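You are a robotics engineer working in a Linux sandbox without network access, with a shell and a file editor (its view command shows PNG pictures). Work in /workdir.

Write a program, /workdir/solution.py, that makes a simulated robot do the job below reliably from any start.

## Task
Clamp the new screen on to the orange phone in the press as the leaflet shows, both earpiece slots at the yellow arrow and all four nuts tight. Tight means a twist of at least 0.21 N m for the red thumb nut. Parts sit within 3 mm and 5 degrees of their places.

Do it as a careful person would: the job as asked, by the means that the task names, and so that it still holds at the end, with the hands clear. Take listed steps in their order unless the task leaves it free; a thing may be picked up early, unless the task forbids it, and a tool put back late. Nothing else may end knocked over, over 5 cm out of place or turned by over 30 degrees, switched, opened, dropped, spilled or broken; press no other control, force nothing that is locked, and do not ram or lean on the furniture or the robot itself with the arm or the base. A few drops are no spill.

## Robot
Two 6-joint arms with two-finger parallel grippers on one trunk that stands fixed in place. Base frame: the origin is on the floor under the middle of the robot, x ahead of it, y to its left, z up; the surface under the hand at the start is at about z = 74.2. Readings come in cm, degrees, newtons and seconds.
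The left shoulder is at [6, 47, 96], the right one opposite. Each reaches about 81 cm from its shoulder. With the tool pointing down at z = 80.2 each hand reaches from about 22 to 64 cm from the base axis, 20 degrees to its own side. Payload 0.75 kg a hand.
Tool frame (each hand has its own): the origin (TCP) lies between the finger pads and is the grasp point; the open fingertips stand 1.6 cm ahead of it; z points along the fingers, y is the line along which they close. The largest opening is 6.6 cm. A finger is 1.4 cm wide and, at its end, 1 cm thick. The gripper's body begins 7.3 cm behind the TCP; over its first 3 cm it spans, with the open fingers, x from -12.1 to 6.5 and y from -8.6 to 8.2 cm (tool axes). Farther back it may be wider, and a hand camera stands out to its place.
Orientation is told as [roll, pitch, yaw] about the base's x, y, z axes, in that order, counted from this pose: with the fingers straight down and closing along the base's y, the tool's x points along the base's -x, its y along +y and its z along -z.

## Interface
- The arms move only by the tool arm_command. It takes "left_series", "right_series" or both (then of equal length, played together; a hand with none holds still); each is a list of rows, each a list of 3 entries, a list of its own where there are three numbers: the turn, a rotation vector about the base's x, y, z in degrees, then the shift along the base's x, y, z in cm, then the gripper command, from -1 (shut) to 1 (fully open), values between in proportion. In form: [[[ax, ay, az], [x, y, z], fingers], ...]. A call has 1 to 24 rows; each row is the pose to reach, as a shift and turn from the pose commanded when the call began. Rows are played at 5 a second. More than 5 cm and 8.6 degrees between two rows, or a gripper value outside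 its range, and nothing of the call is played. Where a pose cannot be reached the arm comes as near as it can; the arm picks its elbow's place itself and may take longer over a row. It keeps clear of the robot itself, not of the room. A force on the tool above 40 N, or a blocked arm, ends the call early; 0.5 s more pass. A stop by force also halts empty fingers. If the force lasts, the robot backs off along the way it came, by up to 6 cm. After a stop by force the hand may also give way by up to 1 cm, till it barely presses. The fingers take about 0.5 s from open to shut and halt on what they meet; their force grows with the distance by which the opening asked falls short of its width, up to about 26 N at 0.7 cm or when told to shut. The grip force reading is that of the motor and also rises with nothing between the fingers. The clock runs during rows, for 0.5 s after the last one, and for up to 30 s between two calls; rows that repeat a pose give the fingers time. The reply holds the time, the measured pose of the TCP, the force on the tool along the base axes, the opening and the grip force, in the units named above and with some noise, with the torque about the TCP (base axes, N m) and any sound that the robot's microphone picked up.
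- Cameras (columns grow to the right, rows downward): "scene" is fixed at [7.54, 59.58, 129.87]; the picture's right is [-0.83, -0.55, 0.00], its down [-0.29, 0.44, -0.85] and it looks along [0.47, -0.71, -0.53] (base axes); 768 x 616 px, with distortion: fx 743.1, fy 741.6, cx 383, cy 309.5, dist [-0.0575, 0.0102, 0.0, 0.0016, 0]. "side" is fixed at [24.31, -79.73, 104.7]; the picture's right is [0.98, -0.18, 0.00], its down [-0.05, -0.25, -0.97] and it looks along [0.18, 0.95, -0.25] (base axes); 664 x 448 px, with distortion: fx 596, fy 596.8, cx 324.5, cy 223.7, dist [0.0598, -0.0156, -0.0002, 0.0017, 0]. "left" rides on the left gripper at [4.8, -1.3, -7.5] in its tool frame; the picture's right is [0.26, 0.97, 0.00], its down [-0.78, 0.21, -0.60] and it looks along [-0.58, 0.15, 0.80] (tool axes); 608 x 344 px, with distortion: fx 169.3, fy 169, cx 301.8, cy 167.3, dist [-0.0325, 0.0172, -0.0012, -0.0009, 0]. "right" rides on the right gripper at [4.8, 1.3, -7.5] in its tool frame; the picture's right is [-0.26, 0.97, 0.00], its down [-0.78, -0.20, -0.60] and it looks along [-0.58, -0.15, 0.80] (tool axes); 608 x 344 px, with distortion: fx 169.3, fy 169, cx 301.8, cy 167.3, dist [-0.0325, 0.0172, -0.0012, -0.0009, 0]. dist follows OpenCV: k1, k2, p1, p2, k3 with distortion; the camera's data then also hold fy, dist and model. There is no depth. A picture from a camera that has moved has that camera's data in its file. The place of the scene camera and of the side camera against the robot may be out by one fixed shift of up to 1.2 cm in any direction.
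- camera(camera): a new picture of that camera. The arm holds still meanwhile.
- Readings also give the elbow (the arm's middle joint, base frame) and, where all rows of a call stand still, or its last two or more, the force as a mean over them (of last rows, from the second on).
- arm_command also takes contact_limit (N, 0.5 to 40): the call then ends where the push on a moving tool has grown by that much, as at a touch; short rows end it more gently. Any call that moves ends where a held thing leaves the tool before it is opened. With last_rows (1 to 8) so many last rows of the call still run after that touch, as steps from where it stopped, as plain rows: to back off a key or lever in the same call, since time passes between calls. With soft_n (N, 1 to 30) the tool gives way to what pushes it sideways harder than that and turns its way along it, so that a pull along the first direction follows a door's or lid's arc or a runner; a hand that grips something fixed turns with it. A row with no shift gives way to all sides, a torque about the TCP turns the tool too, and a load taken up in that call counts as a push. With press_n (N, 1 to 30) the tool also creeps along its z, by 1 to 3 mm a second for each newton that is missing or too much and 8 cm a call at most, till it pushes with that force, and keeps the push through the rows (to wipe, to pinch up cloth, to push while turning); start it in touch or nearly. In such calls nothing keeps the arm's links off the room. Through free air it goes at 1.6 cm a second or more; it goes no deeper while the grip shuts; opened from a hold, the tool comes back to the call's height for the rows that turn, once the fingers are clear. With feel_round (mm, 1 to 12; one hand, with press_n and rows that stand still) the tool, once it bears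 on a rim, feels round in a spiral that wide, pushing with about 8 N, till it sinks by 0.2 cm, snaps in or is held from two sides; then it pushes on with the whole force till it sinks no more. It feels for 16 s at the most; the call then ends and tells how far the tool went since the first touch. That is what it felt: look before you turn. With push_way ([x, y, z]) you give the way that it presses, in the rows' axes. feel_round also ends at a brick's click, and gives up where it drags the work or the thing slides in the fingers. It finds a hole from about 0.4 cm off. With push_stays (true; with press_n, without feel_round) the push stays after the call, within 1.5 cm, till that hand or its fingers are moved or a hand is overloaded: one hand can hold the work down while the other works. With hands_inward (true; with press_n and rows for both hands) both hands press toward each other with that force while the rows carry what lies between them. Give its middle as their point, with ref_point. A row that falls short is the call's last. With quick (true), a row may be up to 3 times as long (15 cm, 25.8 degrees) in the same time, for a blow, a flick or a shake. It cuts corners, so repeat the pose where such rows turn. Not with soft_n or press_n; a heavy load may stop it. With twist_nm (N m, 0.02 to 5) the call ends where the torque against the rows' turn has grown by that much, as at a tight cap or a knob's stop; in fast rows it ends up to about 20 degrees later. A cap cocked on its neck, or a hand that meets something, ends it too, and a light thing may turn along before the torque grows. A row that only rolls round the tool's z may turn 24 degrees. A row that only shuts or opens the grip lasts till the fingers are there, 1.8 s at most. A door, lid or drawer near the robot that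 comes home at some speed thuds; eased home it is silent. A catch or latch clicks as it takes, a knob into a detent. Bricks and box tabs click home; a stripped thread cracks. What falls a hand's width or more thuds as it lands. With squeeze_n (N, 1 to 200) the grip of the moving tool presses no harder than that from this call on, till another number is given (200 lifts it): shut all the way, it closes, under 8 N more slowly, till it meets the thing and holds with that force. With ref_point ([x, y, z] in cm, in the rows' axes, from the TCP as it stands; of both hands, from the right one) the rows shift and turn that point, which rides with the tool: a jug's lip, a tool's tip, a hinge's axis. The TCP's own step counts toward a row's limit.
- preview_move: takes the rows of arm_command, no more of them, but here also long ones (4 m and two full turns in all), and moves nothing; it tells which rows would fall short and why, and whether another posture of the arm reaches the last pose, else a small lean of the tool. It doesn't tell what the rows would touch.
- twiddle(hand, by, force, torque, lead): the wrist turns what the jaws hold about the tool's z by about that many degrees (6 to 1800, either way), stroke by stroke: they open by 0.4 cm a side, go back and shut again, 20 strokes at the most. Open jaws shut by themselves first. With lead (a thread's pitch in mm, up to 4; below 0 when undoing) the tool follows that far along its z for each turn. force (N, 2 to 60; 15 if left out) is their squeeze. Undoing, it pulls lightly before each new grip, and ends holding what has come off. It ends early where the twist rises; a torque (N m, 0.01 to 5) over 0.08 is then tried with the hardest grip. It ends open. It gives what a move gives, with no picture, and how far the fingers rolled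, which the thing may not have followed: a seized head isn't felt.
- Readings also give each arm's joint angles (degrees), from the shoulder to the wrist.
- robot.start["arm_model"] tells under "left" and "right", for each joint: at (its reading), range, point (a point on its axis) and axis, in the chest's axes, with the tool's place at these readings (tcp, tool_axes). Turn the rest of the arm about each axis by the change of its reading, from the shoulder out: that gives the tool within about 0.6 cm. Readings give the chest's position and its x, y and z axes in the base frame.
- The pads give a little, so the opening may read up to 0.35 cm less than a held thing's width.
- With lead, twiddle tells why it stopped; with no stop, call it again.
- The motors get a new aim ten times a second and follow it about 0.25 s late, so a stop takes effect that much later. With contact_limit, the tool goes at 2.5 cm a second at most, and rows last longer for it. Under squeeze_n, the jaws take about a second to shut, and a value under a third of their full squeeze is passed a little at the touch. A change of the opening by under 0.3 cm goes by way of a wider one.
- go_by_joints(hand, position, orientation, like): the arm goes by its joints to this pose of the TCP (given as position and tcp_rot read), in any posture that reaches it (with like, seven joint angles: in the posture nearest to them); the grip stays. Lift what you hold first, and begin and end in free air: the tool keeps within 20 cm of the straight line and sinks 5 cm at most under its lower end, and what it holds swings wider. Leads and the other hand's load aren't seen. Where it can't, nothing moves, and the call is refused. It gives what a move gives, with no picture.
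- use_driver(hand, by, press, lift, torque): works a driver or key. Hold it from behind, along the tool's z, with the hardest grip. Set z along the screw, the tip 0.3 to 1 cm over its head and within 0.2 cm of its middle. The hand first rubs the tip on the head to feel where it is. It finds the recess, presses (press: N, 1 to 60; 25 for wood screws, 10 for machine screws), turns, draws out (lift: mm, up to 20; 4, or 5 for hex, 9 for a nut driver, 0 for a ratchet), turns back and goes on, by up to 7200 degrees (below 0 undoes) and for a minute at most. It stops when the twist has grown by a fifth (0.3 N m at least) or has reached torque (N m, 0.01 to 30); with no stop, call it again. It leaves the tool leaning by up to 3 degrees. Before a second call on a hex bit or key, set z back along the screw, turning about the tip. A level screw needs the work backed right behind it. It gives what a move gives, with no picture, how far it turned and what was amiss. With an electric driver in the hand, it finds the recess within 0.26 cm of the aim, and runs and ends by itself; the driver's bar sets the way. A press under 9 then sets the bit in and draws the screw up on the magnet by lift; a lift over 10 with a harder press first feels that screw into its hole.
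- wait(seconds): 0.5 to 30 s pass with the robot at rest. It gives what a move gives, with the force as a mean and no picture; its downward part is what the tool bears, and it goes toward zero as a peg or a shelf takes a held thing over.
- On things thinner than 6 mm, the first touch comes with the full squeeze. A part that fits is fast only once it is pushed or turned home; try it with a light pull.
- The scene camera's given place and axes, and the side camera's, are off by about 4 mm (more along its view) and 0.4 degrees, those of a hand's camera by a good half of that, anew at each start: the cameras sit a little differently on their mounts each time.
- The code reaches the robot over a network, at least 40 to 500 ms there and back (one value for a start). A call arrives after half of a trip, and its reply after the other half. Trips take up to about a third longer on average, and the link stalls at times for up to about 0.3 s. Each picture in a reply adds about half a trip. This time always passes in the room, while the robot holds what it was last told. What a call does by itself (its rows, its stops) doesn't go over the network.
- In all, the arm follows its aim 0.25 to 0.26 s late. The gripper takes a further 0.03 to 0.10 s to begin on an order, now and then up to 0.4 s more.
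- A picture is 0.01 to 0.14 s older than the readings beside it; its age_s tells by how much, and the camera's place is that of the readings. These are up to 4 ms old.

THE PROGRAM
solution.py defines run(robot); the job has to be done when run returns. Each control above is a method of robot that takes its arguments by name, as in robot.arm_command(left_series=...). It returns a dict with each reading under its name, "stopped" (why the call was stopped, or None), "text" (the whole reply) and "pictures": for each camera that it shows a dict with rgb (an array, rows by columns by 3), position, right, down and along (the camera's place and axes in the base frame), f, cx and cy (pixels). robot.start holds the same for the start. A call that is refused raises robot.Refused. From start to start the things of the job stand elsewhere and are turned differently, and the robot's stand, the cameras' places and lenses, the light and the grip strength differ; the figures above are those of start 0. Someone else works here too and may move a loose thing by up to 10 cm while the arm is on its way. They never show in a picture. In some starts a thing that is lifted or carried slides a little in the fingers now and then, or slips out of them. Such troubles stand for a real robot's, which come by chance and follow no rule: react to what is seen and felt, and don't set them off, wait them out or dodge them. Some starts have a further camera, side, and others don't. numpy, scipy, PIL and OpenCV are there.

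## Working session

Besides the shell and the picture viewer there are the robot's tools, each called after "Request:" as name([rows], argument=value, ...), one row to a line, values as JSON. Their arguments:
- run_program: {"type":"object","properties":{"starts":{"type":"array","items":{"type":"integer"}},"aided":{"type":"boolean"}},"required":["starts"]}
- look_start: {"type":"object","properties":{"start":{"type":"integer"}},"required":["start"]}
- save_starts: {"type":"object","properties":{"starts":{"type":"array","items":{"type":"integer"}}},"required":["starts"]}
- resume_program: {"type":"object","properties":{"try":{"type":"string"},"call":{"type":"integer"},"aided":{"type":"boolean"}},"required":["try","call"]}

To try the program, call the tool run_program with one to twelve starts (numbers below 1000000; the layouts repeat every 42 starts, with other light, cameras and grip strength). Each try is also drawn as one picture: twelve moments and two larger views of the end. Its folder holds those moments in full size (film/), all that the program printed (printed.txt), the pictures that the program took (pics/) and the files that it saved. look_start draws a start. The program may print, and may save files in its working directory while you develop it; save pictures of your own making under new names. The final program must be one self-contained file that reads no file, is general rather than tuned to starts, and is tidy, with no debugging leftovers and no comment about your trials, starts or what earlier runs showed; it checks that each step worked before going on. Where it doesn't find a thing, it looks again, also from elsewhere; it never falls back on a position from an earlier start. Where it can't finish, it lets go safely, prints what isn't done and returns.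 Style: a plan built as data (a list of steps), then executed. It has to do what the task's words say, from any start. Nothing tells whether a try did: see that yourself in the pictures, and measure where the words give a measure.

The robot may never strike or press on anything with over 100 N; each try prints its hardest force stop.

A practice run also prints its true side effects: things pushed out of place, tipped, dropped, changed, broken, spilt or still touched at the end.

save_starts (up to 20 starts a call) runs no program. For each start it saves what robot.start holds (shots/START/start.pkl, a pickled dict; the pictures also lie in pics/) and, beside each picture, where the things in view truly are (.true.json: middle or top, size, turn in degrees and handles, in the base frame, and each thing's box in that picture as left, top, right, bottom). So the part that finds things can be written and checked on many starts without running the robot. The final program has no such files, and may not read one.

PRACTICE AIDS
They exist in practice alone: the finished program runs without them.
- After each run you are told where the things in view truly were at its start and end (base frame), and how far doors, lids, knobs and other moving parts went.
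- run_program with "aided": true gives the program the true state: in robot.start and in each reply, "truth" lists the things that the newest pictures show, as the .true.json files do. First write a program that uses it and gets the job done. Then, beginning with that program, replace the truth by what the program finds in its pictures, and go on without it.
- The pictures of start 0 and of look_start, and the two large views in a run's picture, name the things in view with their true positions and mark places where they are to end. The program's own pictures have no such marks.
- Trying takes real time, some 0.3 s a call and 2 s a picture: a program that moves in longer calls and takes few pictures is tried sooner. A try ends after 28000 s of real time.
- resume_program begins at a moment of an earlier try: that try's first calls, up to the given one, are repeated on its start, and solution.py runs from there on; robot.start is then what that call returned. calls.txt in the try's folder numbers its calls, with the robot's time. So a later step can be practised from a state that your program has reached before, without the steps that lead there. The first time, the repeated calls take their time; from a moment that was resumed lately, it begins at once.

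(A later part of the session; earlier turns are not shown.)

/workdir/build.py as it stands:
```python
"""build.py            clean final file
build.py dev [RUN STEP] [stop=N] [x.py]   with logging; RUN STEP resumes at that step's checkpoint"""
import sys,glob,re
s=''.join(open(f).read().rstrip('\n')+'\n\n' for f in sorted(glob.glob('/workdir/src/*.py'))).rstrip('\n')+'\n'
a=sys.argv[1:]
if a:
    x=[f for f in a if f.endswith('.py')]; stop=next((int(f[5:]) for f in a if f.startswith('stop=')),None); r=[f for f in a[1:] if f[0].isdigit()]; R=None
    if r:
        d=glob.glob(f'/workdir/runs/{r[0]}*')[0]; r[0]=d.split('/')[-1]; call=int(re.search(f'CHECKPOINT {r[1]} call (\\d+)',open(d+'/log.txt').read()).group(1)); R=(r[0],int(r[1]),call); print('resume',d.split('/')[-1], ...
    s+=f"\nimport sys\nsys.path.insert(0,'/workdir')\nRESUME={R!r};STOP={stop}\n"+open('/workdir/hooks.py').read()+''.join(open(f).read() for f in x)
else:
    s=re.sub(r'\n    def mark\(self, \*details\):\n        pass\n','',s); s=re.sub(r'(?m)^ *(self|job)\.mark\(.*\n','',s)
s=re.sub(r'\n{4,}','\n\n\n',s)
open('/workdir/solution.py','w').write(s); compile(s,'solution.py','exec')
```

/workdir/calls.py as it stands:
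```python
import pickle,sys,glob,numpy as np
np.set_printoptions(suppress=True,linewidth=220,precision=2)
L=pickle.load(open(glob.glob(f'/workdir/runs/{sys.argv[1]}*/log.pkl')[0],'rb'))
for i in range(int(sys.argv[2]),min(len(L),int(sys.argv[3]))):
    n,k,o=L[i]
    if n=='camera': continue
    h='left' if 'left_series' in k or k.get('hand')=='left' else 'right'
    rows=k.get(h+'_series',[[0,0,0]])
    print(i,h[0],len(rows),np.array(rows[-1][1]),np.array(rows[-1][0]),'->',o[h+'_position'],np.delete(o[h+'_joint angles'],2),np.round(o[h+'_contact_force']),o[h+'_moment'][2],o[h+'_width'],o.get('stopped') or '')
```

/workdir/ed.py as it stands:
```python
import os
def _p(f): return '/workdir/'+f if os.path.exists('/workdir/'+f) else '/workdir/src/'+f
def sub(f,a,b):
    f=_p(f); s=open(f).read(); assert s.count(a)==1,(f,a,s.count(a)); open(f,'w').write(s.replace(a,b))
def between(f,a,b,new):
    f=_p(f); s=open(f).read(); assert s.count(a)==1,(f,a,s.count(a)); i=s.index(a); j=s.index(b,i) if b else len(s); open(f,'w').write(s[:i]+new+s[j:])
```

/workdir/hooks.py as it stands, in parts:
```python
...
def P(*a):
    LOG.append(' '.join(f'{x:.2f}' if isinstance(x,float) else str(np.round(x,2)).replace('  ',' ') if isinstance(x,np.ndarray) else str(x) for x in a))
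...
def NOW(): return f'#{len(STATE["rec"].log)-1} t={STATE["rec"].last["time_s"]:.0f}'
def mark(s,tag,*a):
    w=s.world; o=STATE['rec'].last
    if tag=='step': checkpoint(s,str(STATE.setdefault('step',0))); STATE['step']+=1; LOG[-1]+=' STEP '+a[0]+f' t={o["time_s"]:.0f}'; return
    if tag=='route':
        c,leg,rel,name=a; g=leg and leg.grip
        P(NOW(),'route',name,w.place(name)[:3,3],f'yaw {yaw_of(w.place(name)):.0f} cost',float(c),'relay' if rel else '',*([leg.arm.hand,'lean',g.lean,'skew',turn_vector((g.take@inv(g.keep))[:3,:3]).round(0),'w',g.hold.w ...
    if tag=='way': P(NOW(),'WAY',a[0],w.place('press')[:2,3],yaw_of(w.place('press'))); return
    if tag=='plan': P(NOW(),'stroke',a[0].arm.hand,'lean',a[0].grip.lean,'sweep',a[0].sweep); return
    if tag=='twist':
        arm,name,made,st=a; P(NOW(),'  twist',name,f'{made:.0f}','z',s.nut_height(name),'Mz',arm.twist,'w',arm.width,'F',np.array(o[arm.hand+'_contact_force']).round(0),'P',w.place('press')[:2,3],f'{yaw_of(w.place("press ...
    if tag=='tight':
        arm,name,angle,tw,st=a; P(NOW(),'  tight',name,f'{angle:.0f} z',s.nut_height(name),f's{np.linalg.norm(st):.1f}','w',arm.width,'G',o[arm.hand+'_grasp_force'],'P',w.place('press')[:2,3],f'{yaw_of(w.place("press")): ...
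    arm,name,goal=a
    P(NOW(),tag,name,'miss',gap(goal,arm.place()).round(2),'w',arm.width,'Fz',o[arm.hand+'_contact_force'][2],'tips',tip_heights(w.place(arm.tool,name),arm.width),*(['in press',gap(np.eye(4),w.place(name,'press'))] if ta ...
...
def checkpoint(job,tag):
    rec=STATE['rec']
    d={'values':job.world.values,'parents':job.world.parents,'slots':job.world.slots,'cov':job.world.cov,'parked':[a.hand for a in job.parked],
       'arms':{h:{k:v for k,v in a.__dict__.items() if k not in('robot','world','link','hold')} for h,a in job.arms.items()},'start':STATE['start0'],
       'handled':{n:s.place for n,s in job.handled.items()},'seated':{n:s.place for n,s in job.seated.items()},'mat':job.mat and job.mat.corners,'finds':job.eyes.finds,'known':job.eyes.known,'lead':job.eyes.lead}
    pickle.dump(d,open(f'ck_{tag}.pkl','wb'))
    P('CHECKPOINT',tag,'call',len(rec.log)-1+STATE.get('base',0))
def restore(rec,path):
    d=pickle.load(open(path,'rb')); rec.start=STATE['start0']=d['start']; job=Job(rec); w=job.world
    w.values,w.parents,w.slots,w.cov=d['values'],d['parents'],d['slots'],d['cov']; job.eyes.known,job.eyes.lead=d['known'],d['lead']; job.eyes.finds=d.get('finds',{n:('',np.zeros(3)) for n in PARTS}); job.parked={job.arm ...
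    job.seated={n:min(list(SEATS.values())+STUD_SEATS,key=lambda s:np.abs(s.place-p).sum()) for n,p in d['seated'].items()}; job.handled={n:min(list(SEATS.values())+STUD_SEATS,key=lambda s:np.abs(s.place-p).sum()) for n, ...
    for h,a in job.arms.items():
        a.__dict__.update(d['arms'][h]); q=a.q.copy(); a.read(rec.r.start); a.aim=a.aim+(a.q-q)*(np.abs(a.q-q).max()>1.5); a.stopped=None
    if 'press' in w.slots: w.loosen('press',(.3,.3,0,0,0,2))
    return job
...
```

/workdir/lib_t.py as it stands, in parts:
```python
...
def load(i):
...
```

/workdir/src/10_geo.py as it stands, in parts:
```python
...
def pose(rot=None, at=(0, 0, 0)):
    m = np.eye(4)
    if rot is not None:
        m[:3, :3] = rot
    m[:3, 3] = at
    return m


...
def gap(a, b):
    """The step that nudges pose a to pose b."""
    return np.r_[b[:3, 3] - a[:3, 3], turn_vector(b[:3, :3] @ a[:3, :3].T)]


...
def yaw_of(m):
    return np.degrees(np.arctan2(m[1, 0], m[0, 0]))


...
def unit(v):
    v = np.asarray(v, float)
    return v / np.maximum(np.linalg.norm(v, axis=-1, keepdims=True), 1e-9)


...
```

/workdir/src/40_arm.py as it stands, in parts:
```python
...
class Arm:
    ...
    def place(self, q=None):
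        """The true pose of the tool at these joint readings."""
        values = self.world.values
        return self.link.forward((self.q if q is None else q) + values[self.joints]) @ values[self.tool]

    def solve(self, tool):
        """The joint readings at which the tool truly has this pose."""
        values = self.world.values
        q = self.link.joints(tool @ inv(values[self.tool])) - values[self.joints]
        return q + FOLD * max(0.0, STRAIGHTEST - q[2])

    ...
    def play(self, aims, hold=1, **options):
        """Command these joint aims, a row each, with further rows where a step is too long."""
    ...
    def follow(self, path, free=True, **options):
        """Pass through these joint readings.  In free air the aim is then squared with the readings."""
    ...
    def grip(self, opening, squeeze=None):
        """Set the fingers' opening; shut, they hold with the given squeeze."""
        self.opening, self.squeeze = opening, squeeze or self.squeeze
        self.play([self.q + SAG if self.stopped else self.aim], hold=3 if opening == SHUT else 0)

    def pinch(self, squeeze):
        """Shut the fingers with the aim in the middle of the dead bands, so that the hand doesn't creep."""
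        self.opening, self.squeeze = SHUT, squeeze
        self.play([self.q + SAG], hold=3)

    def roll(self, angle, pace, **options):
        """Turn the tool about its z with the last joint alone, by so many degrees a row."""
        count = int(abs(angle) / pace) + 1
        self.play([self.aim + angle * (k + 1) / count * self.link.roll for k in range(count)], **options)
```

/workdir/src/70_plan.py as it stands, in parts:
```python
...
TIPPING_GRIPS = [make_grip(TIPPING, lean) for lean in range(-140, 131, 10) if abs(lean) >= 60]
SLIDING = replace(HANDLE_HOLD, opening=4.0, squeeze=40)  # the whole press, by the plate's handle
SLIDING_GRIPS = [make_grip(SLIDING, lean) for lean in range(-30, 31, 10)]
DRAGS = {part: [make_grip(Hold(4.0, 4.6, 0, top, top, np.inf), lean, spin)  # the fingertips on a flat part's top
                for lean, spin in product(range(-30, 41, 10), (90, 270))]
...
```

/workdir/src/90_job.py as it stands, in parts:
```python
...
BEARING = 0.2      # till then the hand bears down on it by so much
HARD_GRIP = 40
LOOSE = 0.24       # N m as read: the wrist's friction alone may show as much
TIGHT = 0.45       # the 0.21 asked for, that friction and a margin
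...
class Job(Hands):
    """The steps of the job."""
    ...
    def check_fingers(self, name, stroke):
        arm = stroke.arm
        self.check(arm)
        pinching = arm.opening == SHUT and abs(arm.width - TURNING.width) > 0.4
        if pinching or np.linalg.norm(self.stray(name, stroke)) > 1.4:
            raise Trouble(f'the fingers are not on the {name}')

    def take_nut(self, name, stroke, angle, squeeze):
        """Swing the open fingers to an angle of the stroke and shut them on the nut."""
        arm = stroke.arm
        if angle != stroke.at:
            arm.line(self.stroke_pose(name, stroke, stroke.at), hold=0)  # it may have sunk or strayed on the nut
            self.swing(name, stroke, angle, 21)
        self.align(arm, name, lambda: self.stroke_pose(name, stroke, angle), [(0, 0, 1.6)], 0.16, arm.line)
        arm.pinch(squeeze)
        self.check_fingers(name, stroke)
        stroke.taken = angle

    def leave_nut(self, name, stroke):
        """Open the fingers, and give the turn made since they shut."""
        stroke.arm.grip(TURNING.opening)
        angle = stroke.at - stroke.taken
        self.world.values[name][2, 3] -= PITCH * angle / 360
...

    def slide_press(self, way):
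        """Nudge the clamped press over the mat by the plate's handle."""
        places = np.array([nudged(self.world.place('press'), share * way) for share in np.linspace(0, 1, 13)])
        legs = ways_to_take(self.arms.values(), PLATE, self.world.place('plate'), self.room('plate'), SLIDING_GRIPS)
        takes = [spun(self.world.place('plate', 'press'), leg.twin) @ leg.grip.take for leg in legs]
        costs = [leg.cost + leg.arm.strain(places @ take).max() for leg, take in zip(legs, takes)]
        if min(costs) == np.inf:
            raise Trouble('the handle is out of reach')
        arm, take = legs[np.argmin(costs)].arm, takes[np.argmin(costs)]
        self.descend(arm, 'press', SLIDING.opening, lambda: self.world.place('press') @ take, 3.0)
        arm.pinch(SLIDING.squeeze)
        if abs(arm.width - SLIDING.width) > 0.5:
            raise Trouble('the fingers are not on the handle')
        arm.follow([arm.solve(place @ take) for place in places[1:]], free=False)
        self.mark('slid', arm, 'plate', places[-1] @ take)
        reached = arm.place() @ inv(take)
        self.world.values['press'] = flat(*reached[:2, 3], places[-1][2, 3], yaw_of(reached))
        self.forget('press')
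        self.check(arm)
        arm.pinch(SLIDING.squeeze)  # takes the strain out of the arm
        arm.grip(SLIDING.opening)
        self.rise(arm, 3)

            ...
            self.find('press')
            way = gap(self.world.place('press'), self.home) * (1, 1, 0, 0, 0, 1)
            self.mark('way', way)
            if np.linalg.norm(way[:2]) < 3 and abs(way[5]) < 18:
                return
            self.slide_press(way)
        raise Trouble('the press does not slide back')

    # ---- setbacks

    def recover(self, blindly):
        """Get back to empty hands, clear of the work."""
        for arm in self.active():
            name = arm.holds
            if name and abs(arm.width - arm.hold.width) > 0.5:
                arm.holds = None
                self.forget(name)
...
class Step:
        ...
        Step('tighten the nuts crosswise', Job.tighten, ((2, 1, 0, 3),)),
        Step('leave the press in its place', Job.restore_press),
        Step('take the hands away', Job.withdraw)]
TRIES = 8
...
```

View /workdir/runs/041_start43/film.png

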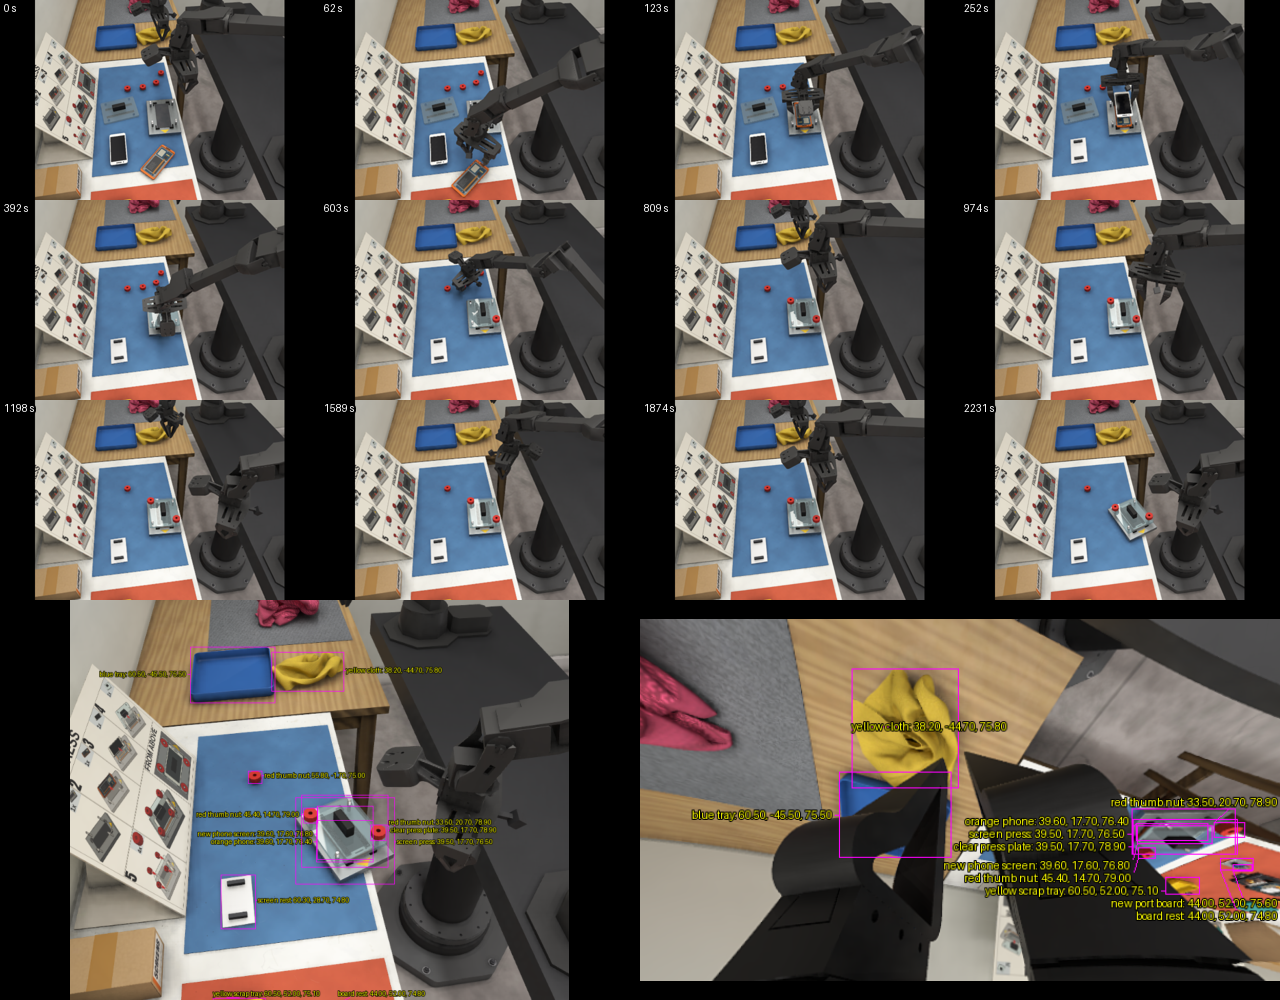

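```bash
cd /workdir; cat > t22.py <<'E'
import re,glob,pickle,numpy as np,sys
np.set_printoptions(suppress=True,precision=2,linewidth=160)
STUDS=np.array([(5.05, 4.45), (-5.05, -4.45), (-5.05, 4.45), (5.05, -4.45)])
rows=[]
for d in sorted(sum((glob.glob(f'runs/{p}*') for p in sys.argv[1:]),[])):
    L=pickle.load(open(d+'/log.pkl','rb')); S=[]
    for line in open(d+'/log.txt'):
        m=re.match(r'#(\d+) t=\d+ +(tight|twist) nut (\d) (\d+) .* P \[ *([-\d.]+) +([-\d.]+) *\] ([-\d.]+)',line)
        if m: S.append((int(m[1]),m[2],m[3],float(m[4]),float(m[5]),float(m[6]),float(m[7])))
    for a,b in zip(S,S[1:]):
        if a[2]!=b[2] or b[0]-a[0]>40: continue
        i=a[0]; h='left' if 'left_series' in L[i][1] else 'right'; j=i
        while L[j-1][0]=='arm_command' and L[j-1][1][h+'_series'][-1][2]==-1: j-=1
        p0=np.array(L[j][2][h+'_position'][:2]); p1=np.array(L[i][2][h+'_position'][:2])
        def studs(s):
            c,n=np.cos(np.radians(s[6])),np.sin(np.radians(s[6])); return STUDS@np.array([[c,n],[-n,c]])+s[4:6]
        k=np.linalg.norm(studs(a)-p0,axis=1).argmin(); dn=studs(b)[k]-studs(a)[k]
        r=p0-(6,47 if h=='left' else -47); r/=np.linalg.norm(r); t=np.array([-r[1],r[0]])*(1 if h=='left' else -1)
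        lean=np.abs(np.array([L[x][1][h+'_series'][-1][1] for x in range(j+1,i+1)])[-1]).max()>0.05
        rows.append((a[1]=='tight',h=='left',lean,a[3],L[i][2][h+'_joint angles'][3],(p1-p0)@r,(p1-p0)@t,dn@r,dn@t,b[6]-a[6]))
R=np.array(rows,float); print(len(R))
for tight in (0,1):
  for lean in (0,1):
    for lo,hi in ((0,48),(48,56),(56,66),(66,180)):
        X=R[(R[:,0]==tight)&(R[:,2]==lean)&(R[:,4]>=lo)&(R[:,4]<hi)]
        if len(X)>3: print('hard' if tight else 'soft','lean' if lean else 'roll',lo,hi,len(X),'hand',X[:,5:7].mean(0),X[:,5:7].std(0),'nut',X[:,7:9].mean(0),X[:,7:9].std(0),'corr',np.array([np.corrcoef(X[:,5+i],X[:,7+i])[0,1] for i in (0,1)]))
E
python t22.py 033 037 039 040 041
```

```text
1045
soft roll 0 48 22 hand [0.08 0.05] [0.18 0.1 ] nut [-0.14 -0.03] [0.27 0.09] corr [0.06 0.15]
soft roll 48 56 61 hand [-0.02 -0.08] [0.2  0.13] nut [-0.1  -0.03] [0.21 0.07] corr [0.49 0.74]
soft roll 56 66 94 hand [-0.01 -0.02] [0.19 0.12] nut [-0.07 -0.02] [0.15 0.05] corr [0.77 0.53]
soft roll 66 180 224 hand [ 0.01 -0.02] [0.12 0.07] nut [-0.01 -0.  ] [0.06 0.03] corr [0.42 0.32]
soft lean 0 48 274 hand [0.08 0.09] [0.19 0.38] nut [-0.01 -0.  ] [0.04 0.02] corr [0.07 0.16]
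soft lean 48 56 49 hand [0.03 0.15] [0.1  0.41] nut [-0.  0.] [0.03 0.02] corr [-0.2 -0.2]
soft lean 56 66 6 hand [-0.28  0.39] [0.14 0.4 ] nut [-0.01  0.  ] [0.02 0.02] corr [-0.19  0.64]
hard roll 0 48 19 hand [0.01 0.16] [0.17 0.37] nut [-0.05 -0.04] [0.11 0.12] corr [-0.26  0.64]
hard roll 48 56 22 hand [ 0.01 -0.12] [0.16 0.29] nut [-0.09 -0.15] [0.1  0.23] corr [0.05 0.85]
hard roll 56 66 35 hand [-0.13 -0.09] [0.13 0.17] nut [-0.15 -0.08] [0.19 0.16] corr [0.59 0.61]
hard roll 66 180 61 hand [-0.06 -0.09] [0.11 0.2 ] nut [-0.08 -0.01] [0.1  0.03] corr [0.64 0.05]
hard lean 0 48 80 hand [0.09 0.12] [0.21 0.31] nut [-0.03  0.01] [0.06 0.03] corr [0.32 0.13]
hard lean 48 56 92 hand [0.45 0.03] [0.36 0.36] nut [-0.01  0.02] [0.03 0.05] corr [0.21 0.24]
hard lean 56 66 5 hand [-0.01  0.43] [0.52 0.2 ] nut [-0.01  0.02] [0.02 0.04] corr [0.96 0.32]
```

```bash
cd /workdir; cat > e.py <<'E'
from ed import *
between('90_job.py','    def slide_press(self, way):','    # ---- setbacks','')
sub('90_job.py',"""        Step('leave the press in its place', Job.restore_press),
""","")
between('70_plan.py','SLIDING = replace','DRAGS = {','')
sub('90_job.py','''        arm.pinch(squeeze)
        self.check_fingers(name, stroke)
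        stroke.taken = angle
''','''        arm.pinch(squeeze)
        self.check_fingers(name, stroke)
        stroke.taken = angle
        crept = gap(self.home @ self.world.place(name, 'press'), self.world.place(name))[:2]
        if np.linalg.norm(crept) > 0.8 and not stroke.grip.lean:
            arm.urge(-HOMING * unit([*crept, 0]))
            self.mark('urge', crept)
''')
sub('90_job.py','''HARD_GRIP = 40
''','''HOMING = 0.4       # the press creeps under a turning hand, which then pulls it back by so much
HARD_GRIP = 40
''')
sub('40_arm.py','''    def roll(self, angle''','''    def urge(self, shift):
        """Shift the aim a little, though the tool may not follow."""
        tool = self.place()
        self.play([self.aim + self.solve(pose(at=shift) @ tool) - self.solve(tool)], hold=0)

    def roll(self, angle''')
sub('hooks.py',"    if tag=='way': P(NOW(),'WAY',a[0],w.place('press')[:2,3],yaw_of(w.place('press'))); return\n","    if tag=='urge': P(NOW(),'  URGE',a[0]); return\n")
sub('hooks.py',"'mat':job.mat and","'home':job.home,'mat':job.mat and")
sub('hooks.py',"job.mat=None if","job.home=d.get('home'); job.mat=None if")
E
python e.py; python build.py dev
```

```text
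(no output)
```

Request:
run_program(starts=[36,33,120,70])

```text
start 36: the program ran to its end; ended at 1367 s after 811 calls; force stops 0; side effects: none; picture: runs/042_start36/film.png
truly, at the start (base frame, cm): screen press middle [39.8, 4.3, 76.5], turned -87.0 degrees; orange phone middle [41.8, 33.1, 74.6], turned 12.0 degrees; new phone screen middle [54.2, 23.7, 75.6], turned 100.0 degrees; clear press plate middle [55.8, 1.8, 76.0], turned -106.0 degrees; red thumb nut middle [35.6, -9.1, 75.0], turned -35.0 degrees; red thumb nut middle [38.5, -25.4, 74.8], turned 14.0 degrees; red thumb nut middle [41.7, -12.9, 75.0], turned 137.0 degrees; red thumb nut middle [52.1, -21.7, 75.0], turned -133.0 degrees; screen rest middle [54.2, 23.7, 74.8], turned -80.0 degrees; new port board middle [39.0, 47.0, 75.6], turned 0.0 degrees; board rest middle [39.0, 47.0, 74.8], turned -90.0 degrees; yellow cloth middle [33.2, -49.7, 75.8]
truly, at the end (base frame, cm): screen press middle [38.1, 4.8, 76.5], turned -96.0 degrees; orange phone middle [38.0, 4.9, 76.4], turned -96.0 degrees; new phone screen middle [38.0, 4.9, 76.8], turned -96.0 degrees; clear press plate middle [38.0, 4.9, 78.8], turned -96.0 degrees; red thumb nut middle [34.2, 10.2, 78.9], turned -134.0 degrees; red thumb nut middle [41.9, -0.6, 78.9], turned 167.0 degrees; red thumb nut middle [42.9, 9.4, 78.9], turned 37.0 degrees; red thumb nut middle [33.2, 0.3, 78.9], turned 33.0 degrees; yellow cloth middle [33.2, -49.7, 75.8]; new port board middle [39.0, 47.0, 75.6], turned 0.0 degrees; board rest middle [39.0, 47.0, 74.8], turned -90.0 degrees; yellow scrap tray middle [55.5, 47.0, 75.1], turned -90.0 degrees; blue tray middle [55.5, -50.5, 75.5], turned -90.0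 degrees; screen rest middle [54.2, 23.7, 74.8], turned -80.0 degrees; burnt port board middle [58.0, 60.0, 74.4], turned -10.0 degrees
Done.

start 33: the program ran to its end; ended at 1607 s after 873 calls; force stops 0; side effects: none; picture: runs/042_start33/film.png
truly, at the start (base frame, cm): screen press middle [48.0, 9.5, 76.5], turned -86.0 degrees; orange phone middle [42.3, 38.5, 74.6], turned -103.0 degrees; new phone screen middle [59.0, 30.2, 75.6], turned 118.0 degrees; clear press plate middle [62.8, 7.1, 76.0], turned -90.0 degrees; red thumb nut middle [50.9, -4.2, 75.0], turned -101.0 degrees; red thumb nut middle [48.4, -13.5, 75.0], turned 30.0 degrees; red thumb nut middle [55.9, -10.9, 75.0], turned 180.0 degrees; red thumb nut middle [57.6, -20.7, 74.8], turned 34.0 degrees; yellow cloth middle [38.2, -44.7, 75.8]; screen rest middle [59.0, 30.2, 74.8], turned -62.0 degrees; new port board middle [44.0, 52.0, 75.6], turned 0.0 degrees; board rest middle [44.0, 52.0, 74.8], turned -90.0 degrees
truly, at the end (base frame, cm): screen press middle [46.3, 10.3, 76.5], turned -88.0 degrees; orange phone middle [46.2, 10.3, 76.4], turned -89.0 degrees; new phone screen middle [46.2, 10.3, 76.8], turned -88.0 degrees; clear press plate middle [46.3, 10.2, 78.8], turned -88.0 degrees; red thumb nut middle [50.5, 15.4, 78.9], turned 162.0 degrees; red thumb nut middle [50.8, 5.4, 78.9], turned 74.0 degrees; red thumb nut middle [42.0, 5.2, 78.9], turned 124.0 degrees; red thumb nut middle [41.7, 15.2, 78.9], turned 62.0 degrees; yellow cloth middle [38.2, -44.7, 75.8]; new port board middle [44.0, 52.0, 75.6], turned 0.0 degrees; board rest middle [44.0, 52.0, 74.8], turned -90.0 degrees; blue tray middle [60.5, -45.5, 75.5], turned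 -90.0 degrees; screen rest middle [59.0, 30.2, 74.8], turned -62.0 degrees; yellow scrap tray middle [60.5, 52.0, 75.1], turned -90.0 degrees
the fingers did not get round the nut 3
Done.

start 120: the program ran to its end; ended at 1292 s after 734 calls; force stops 0; side effects: none; picture: runs/042_start120/film.png
truly, at the start (base frame, cm): screen press middle [39.8, 4.3, 76.5], turned -87.0 degrees; orange phone middle [41.8, 33.1, 74.6], turned 12.0 degrees; new phone screen middle [54.2, 23.7, 75.6], turned 100.0 degrees; clear press plate middle [55.8, 1.8, 76.0], turned -106.0 degrees; red thumb nut middle [35.6, -9.1, 75.0], turned -35.0 degrees; red thumb nut middle [38.5, -25.4, 74.8], turned 14.0 degrees; red thumb nut middle [41.7, -12.9, 75.0], turned 137.0 degrees; red thumb nut middle [52.1, -21.7, 75.0], turned -133.0 degrees; screen rest middle [54.2, 23.7, 74.8], turned -80.0 degrees; new port board middle [39.0, 47.0, 75.6], turned 0.0 degrees
truly, at the end (base frame, cm): screen press middle [39.1, 4.4, 76.5], turned -91.0 degrees; orange phone middle [39.2, 4.4, 76.4], turned -91.0 degrees; new phone screen middle [39.2, 4.4, 76.8], turned -90.0 degrees; clear press plate middle [39.2, 4.4, 78.8], turned -91.0 degrees; red thumb nut middle [34.8, 9.4, 78.9], turned -128.0 degrees; red thumb nut middle [43.5, -0.7, 78.9], turned 143.0 degrees; red thumb nut middle [43.6, 9.3, 78.9], turned 40.0 degrees; red thumb nut middle [34.7, -0.6, 78.9], turned 175.0 degrees; yellow cloth middle [33.2, -49.7, 75.8]; new port board middle [39.0, 47.0, 75.6], turned 0.0 degrees; board rest middle [39.0, 47.0, 74.8], turned -90.0 degrees; yellow scrap tray middle [55.5, 47.0, 75.1], turned -90.0 degrees; blue tray middle [55.5, -50.5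, 75.5], turned -90.0 degrees; screen rest middle [54.2, 23.7, 74.8], turned -80.0 degrees; burnt port board middle [58.0, 60.0, 74.4], turned -10.0 degrees
Done.

start 70: the program ran to its end; ended at 1494 s after 907 calls; force stops 0; side effects: none; picture: runs/042_start70/film.png
truly, at the start (base frame, cm): screen press middle [41.8, -5.7, 76.5], turned -95.0 degrees; orange phone middle [44.2, 9.8, 74.6], turned -170.0 degrees; new phone screen middle [58.1, 15.1, 75.6], turned 72.0 degrees; clear press plate middle [57.3, -7.5, 76.0], turned -87.0 degrees; red thumb nut middle [41.8, -21.0, 75.0], turned 0.0 degrees; red thumb nut middle [35.6, -30.1, 75.0], turned -176.0 degrees; red thumb nut middle [59.2, -19.5, 75.0], turned 161.0 degrees; red thumb nut middle [49.0, -35.1, 75.0], turned -66.0 degrees; press leaflet middle [74.9, -6.0, 87.3], turned -90.0 degrees; screen rest middle [58.1, 15.1, 74.8], turned -108.0 degrees; new port board middle [39.0, 37.0, 75.6], turned 0.0 degrees; board rest middle [39.0, 37.0, 74.8], turned -90.0 degrees
truly, at the end (base frame, cm): screen press middle [41.1, -5.2, 76.5], turned -96.0 degrees; orange phone middle [41.2, -5.3, 76.4], turned -96.0 degrees; new phone screen middle [41.2, -5.3, 76.8], turned -96.0 degrees; clear press plate middle [41.1, -5.2, 78.8], turned -97.0 degrees; red thumb nut middle [37.3, 0.2, 78.9], turned 171.0 degrees; red thumb nut middle [36.2, -9.7, 78.9], turned 81.0 degrees; red thumb nut middle [46.1, -0.8, 78.9], turned 121.0 degrees; red thumb nut middle [44.9, -10.7, 78.9], turned 26.0 degrees; new port board middle [39.0, 37.0, 75.6], turned 0.0 degrees; board rest middle [39.0, 37.0, 74.8], turned -90.0 degrees; yellow cloth middle [33.2, -59.7, 75.8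]; yellow scrap tray middle [55.5, 37.0, 75.1], turned -90.0 degrees; burnt port board middle [58.0, 50.0, 74.4], turned -10.0 degrees; blue tray middle [55.5, -60.5, 75.5], turned -90.0 degrees; screen rest middle [58.1, 15.1, 74.8], turned -108.0 degrees
the left arm was stopped: stopped in row 19 (left hand): the
the nut 1 is not where it was
Done.
```

```bash
cd /workdir; grep -c URGE runs/042*/log.txt; grep -h 'URGE\|stroke' runs/042_start36/log.txt runs/042_start33/log.txt | sed 's/  */ /g; s/t=[0-9]* //' | sed 's/#[0-9]* URGE//; s/#[0-9]* stroke/\n/' | tr -d '\n' | sed 's/ left/\nleft/g; s/ right/\nright/g' | cut -c1-200; echo; grep 'TROUBLE' runs/042*/log.txt | cut -c1-170; W=150 ./lg 042_start70 | grep -B3 -A14 'row 19' | sed 's/  */ /g'
```

```text
runs/042_start120/log.txt:1
runs/042_start33/log.txt:13
runs/042_start36/log.txt:17
runs/042_start70/log.txt:10

right lean -15 sweep 100.00
left lean 0 sweep 335.00
left lean 0 sweep 335.00
left lean 0 sweep 335.00 [-1.03 0.63] [-1.31 0.79]
left lean 0 sweep 335.00 [-1.32 0.8 ] [-1.41 0.83] [-1.51 0.94] [-1.73 1.1 ]
left lean 0 sweep 335.00 [-0.83 0.23]
left lean 0 sweep 335.00 [-0.81 1.12] [-0.83 1.1 ] [-0.84 1.12]
right lean -10 sweep 160.00
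left lean 0 sweep 335.00 [-2.25 1.27]
left lean 0 sweep 335.00 [-1. 0.03]
left lean 0 sweep 335.00 [-0.91 1.27]
right lean 0 sweep 335.00 [-2.45 0.04]
left lean 0 sweep 335.00 [-2.42 1.37]
left lean 0 sweep 335.00 [-1.01 -0.02]
left lean 0 sweep 335.00 [-0.93 1.28]
left lean -20 sweep 90.00
left lean 0 sweep 335.00
left lean 0 sweep 335.00
left lean 0 sweep 335.00 [-0.86 0.44]
left lean 0 sweep 335.00 [-1.04 0.57] [-1.05 0.56] [-1.24 0.69] [-1.21 0.67]
left lean 0 sweep 335.00 [-0.93 0.31] [-1.05 0.42] [-1.21 0.54]
left lean 0 sweep 335.00 [-1.24 0.68] [-1.23 0.67]
left lean -15 sweep 100.00
left lean 0 sweep 335.00 [-1.92 0.95]
left lean 0 sweep 335.00 [-1.48 0.5 ]
left lean 0 sweep 335.00 [-1.48 0.91]
left lean -15 sweep 110.00

runs/042_start33/log.txt:#396 t=800 TROUBLE screw a nut on to stud 3 : the fingers did not get round the nut 3
runs/042_start70/log.txt:#258 t=452 TROUBLE screw a nut on to stud 2 : the left arm was stopped: stopped in row 19 (left hand): the held thing left the tool; the commande
runs/042_start70/log.txt:#289 t=515 TROUBLE screw a nut on to stud 3 : the nut 1 is not where it was
#235 t=409 twist nut 3 335 z 4.49 Mz 0.02 w 2.54 F [-1. 2. 1.] P [42.28 -5.44] -95.0 
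#243 t=424 twist nut 3 335 z 4.39 Mz 0.08 w 2.56 F [ 10. -17. 4.] P [42.26 -5.47] -95.0 
#252 t=440 twist nut 3 335 z 4.27 Mz 0.04 w 2.55 F [ 11. -18. 5.] P [42.26 -5.41] -95.0 
#258 t=452 TROUBLE screw a nut on to stud 2 : the left arm was stopped: stopped in row 19 (left hand): the held thing left the tool; the commanded pos
#260 t=455 stroke left lean 0 sweep 335.00
 v72 left press FAIL 0.04 4/393 0.00
 v72 REGAIN True 0.85 171/407 [-0.6 0.58 0.03]
 align [-0.1 -0. 0.04] looks 2 moves 2
#273 t=479 URGE [-0.52 0.62]
#274 t=484 twist nut 3 335 z 4.14 Mz 0.06 w 2.52 F [-5. 6. 0.] P [41.67 -4.86] -94.9 
#282 t=495 URGE [-0.53 0.61]
#283 t=500 twist nut 3 303 z 4.03 Mz 0.06 w 2.53 F [-7. 11. 1.] P [41.66 -4.87] -94.9 
CHECKPOINT 6 call 285 STEP screw a nut on to stud 3 t=502
#285 t=502 route nut 1 [ 36.19 -29.95 74.21] yaw 2 cost 0.85 right lean -15 skew [0. 0. 0.] w 2.65
 v76 right nut 1 FAIL 0.00 0/50 0.00
#289 t=515 TROUBLE screw a nut on to stud 3 : the nut 1 is not where it was
#298 t=542 route nut 2 [ 59.8 -19.1 74.25] yaw -4 cost 0.92 right lean -15 skew [0. 0. 0.] w 2.65
#308 t=570 down nut 2 miss [-0.05 -0.02 -0.09 -0.27 -0.16 1.19] w 4.44 Fz 4.30 tips [0.3 0.32] z 0.05 tilt 0.0
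```

```bash
cd /workdir; for r in 033_start11:547 033_start39:324 040_start33:440; do d=${r%:*}; n=${r#*:}; echo == $r; python calls.py $d $((n-1)) $((n+1)) | sed 's/  */ /g' | cut -c1-120; python - <<E
import pickle,numpy as np
L=pickle.load(open('/workdir/runs/$d/log.pkl','rb'))
o=L[$n][2]; h='left' if 'left_series' in L[$n][1] else 'right'; print('rot',o[h+'_tcp_rot'],'rows',len(L[$n][1][h+'_series']))
for i in range($n-30,$n+14):
    T=L[i][2].get('truth')
    if T and i>$n-6: print(i,[np.round(t['centre'],1).tolist() for t in T if t['name']=='red thumb nut'])
E
grep -A12 "^#$n " runs/$d/log.txt | grep 'route\|TROUBLE' | sed 's/  */ /g' | cut -c1-120 | tail -3; done 2>&1 | uniq -f1 | cut -c1-170
```

```text
== 033_start11:547
546 l 4 [-0.08 -0.16 0.66] [-0.34 -0.43 -0.22] -> [43.37, 4.05, 80.61] [ 48.1 55. 50. 2.6 75.1 166.7] [ 9. -9. 0.] -0.02
547 l 22 [-0. -0. 0.] [ 0.36 1.27 24.96] -> [41.04, 2.46, 80.78] [ 50.6 54.9 49.8 3.6 76.2 -110.3] [ 4. -5. -0.] -0.01 1
rot [0.3, -3.6, -160.0] rows 22
542 [[52.3, 5.1, 79.1], [41.9, 13.5, 79.0], [50.6, 15.0, 79.2], [43.6, 3.6, 79.3]]
547 [[51.4, 5.0, 79.1], [41.7, 14.1, 79.0], [50.4, 14.9, 79.2], [42.6, 4.2, 79.3]]
#547 t=964 TROUBLE screw a nut on to stud 4 : the left arm was stopped: stopped in row 20 (left hand): the held thing le
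== 033_start39:324
323 l 4 [ 0.06 0.22 -0.51] [ 0.44 0.45 -0.09] -> [46.81, 4.99, 81.4] [ 46.5 60. 38.5 -1.9 81.6 166.8] [ 8. -9. -0.] -0.0
324 l 22 [ 0. -0. 0.] [-1.05 -0.08 24.98] -> [46.89, 4.83, 82.05] [46.3 60.1 37.2 -1.2 82.7 94.2] [ 0. -1. 1.] 0.07 1.01
rot [-0.1, -1.2, 47.8] rows 22
319 [[40.0, -17.4, 75.0], [46.6, 5.1, 79.3], [49.2, -17.3, 75.0], [53.3, -6.5, 79.2]]
336 [[40.0, -17.4, 75.0], [46.4, 5.2, 79.2], [49.2, -17.3, 75.0], [53.2, -6.3, 79.2]]
#324 t=613 TROUBLE screw a nut on to stud 2 : the left arm was stopped: stopped in row 7 (left hand): the held thing lef
== 040_start33:440
439 l 4 [0.06 0.03 0.83] [-0.27 -0.44 -0.33] -> [51.82, 15.27, 80.4] [ 36.3 53.3 53.9 -4.7 74.4 167.8] [ 9. -6. 1.] 0.01
440 l 22 [-0. -0. -0.] [-1.29 -1.51 24.92] -> [49.9, 13.33, 80.46] [ 38.9 53.2 54. -4. 75.6 -126.5] [ 4. -3. -0.] 0.03 1
rot [-4.5, 1.4, -166.5] rows 22
435 [[51.9, 14.9, 79.4], [52.6, 5.0, 79.2], [55.9, -10.9, 75.0], [43.1, 14.3, 79.1]]
440 [[51.0, 15.5, 79.4], [52.4, 5.6, 79.2], [55.9, -10.9, 75.0], [42.3, 14.3, 79.1]]
#440 t=866 TROUBLE screw a nut on to stud 3 : the left arm was stopped: stopped in row 21 (left hand): the held thing le
```

```bash
cd /workdir && cat build.py && python build.py && wc solution.py && python -m pyflakes solution.py 2>&1 | head; grep -n "mark\b" solution.py | head
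```

```text
"""build.py            clean final file
build.py dev [RUN STEP] [stop=N] [x.py]   with logging; RUN STEP resumes at that step's checkpoint"""
import sys,glob,re
s=''.join(open(f).read().rstrip('\n')+'\n\n' for f in sorted(glob.glob('/workdir/src/*.py'))).rstrip('\n')+'\n'
a=sys.argv[1:]
if a:
    x=[f for f in a if f.endswith('.py')]; stop=next((int(f[5:]) for f in a if f.startswith('stop=')),None); r=[f for f in a[1:] if f[0].isdigit()]; R=None
    if r:
        d=glob.glob(f'/workdir/runs/{r[0]}*')[0]; r[0]=d.split('/')[-1]; call=int(re.search(f'CHECKPOINT {r[1]} call (\\d+)',open(d+'/log.txt').read()).group(1)); R=(r[0],int(r[1]),call); print('resume',d.split('/')[-1],call)
    s+=f"\nimport sys\nsys.path.insert(0,'/workdir')\nRESUME={R!r};STOP={stop}\n"+open('/workdir/hooks.py').read()+''.join(open(f).read() for f in x)
else:
    s=re.sub(r'\n    def mark\(self, \*details\):\n        pass\n','',s); s=re.sub(r'(?m)^ *(self|job)\.mark\(.*\n','',s)
s=re.sub(r'\n{4,}','\n\n\n',s)
open('/workdir/solution.py','w').write(s); compile(s,'solution.py','exec')
  2078  12539 101673 solution.py
python3.13: No module named pyflakes
653:        aims, mark, run = [], self.q, np.zeros(6)
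655:            step = np.where(np.abs(q - mark) > 0.1, q - mark, 0)
657:            mark, run = mark + step, np.where(step * run < 0, 0, run) + step
858:        self.lead = dict.fromkeys(MARKS, 0.0)  # evidence that the mark is at the end that x points to
994:        """How plainly a thing's mark shows at one of its ends."""
```

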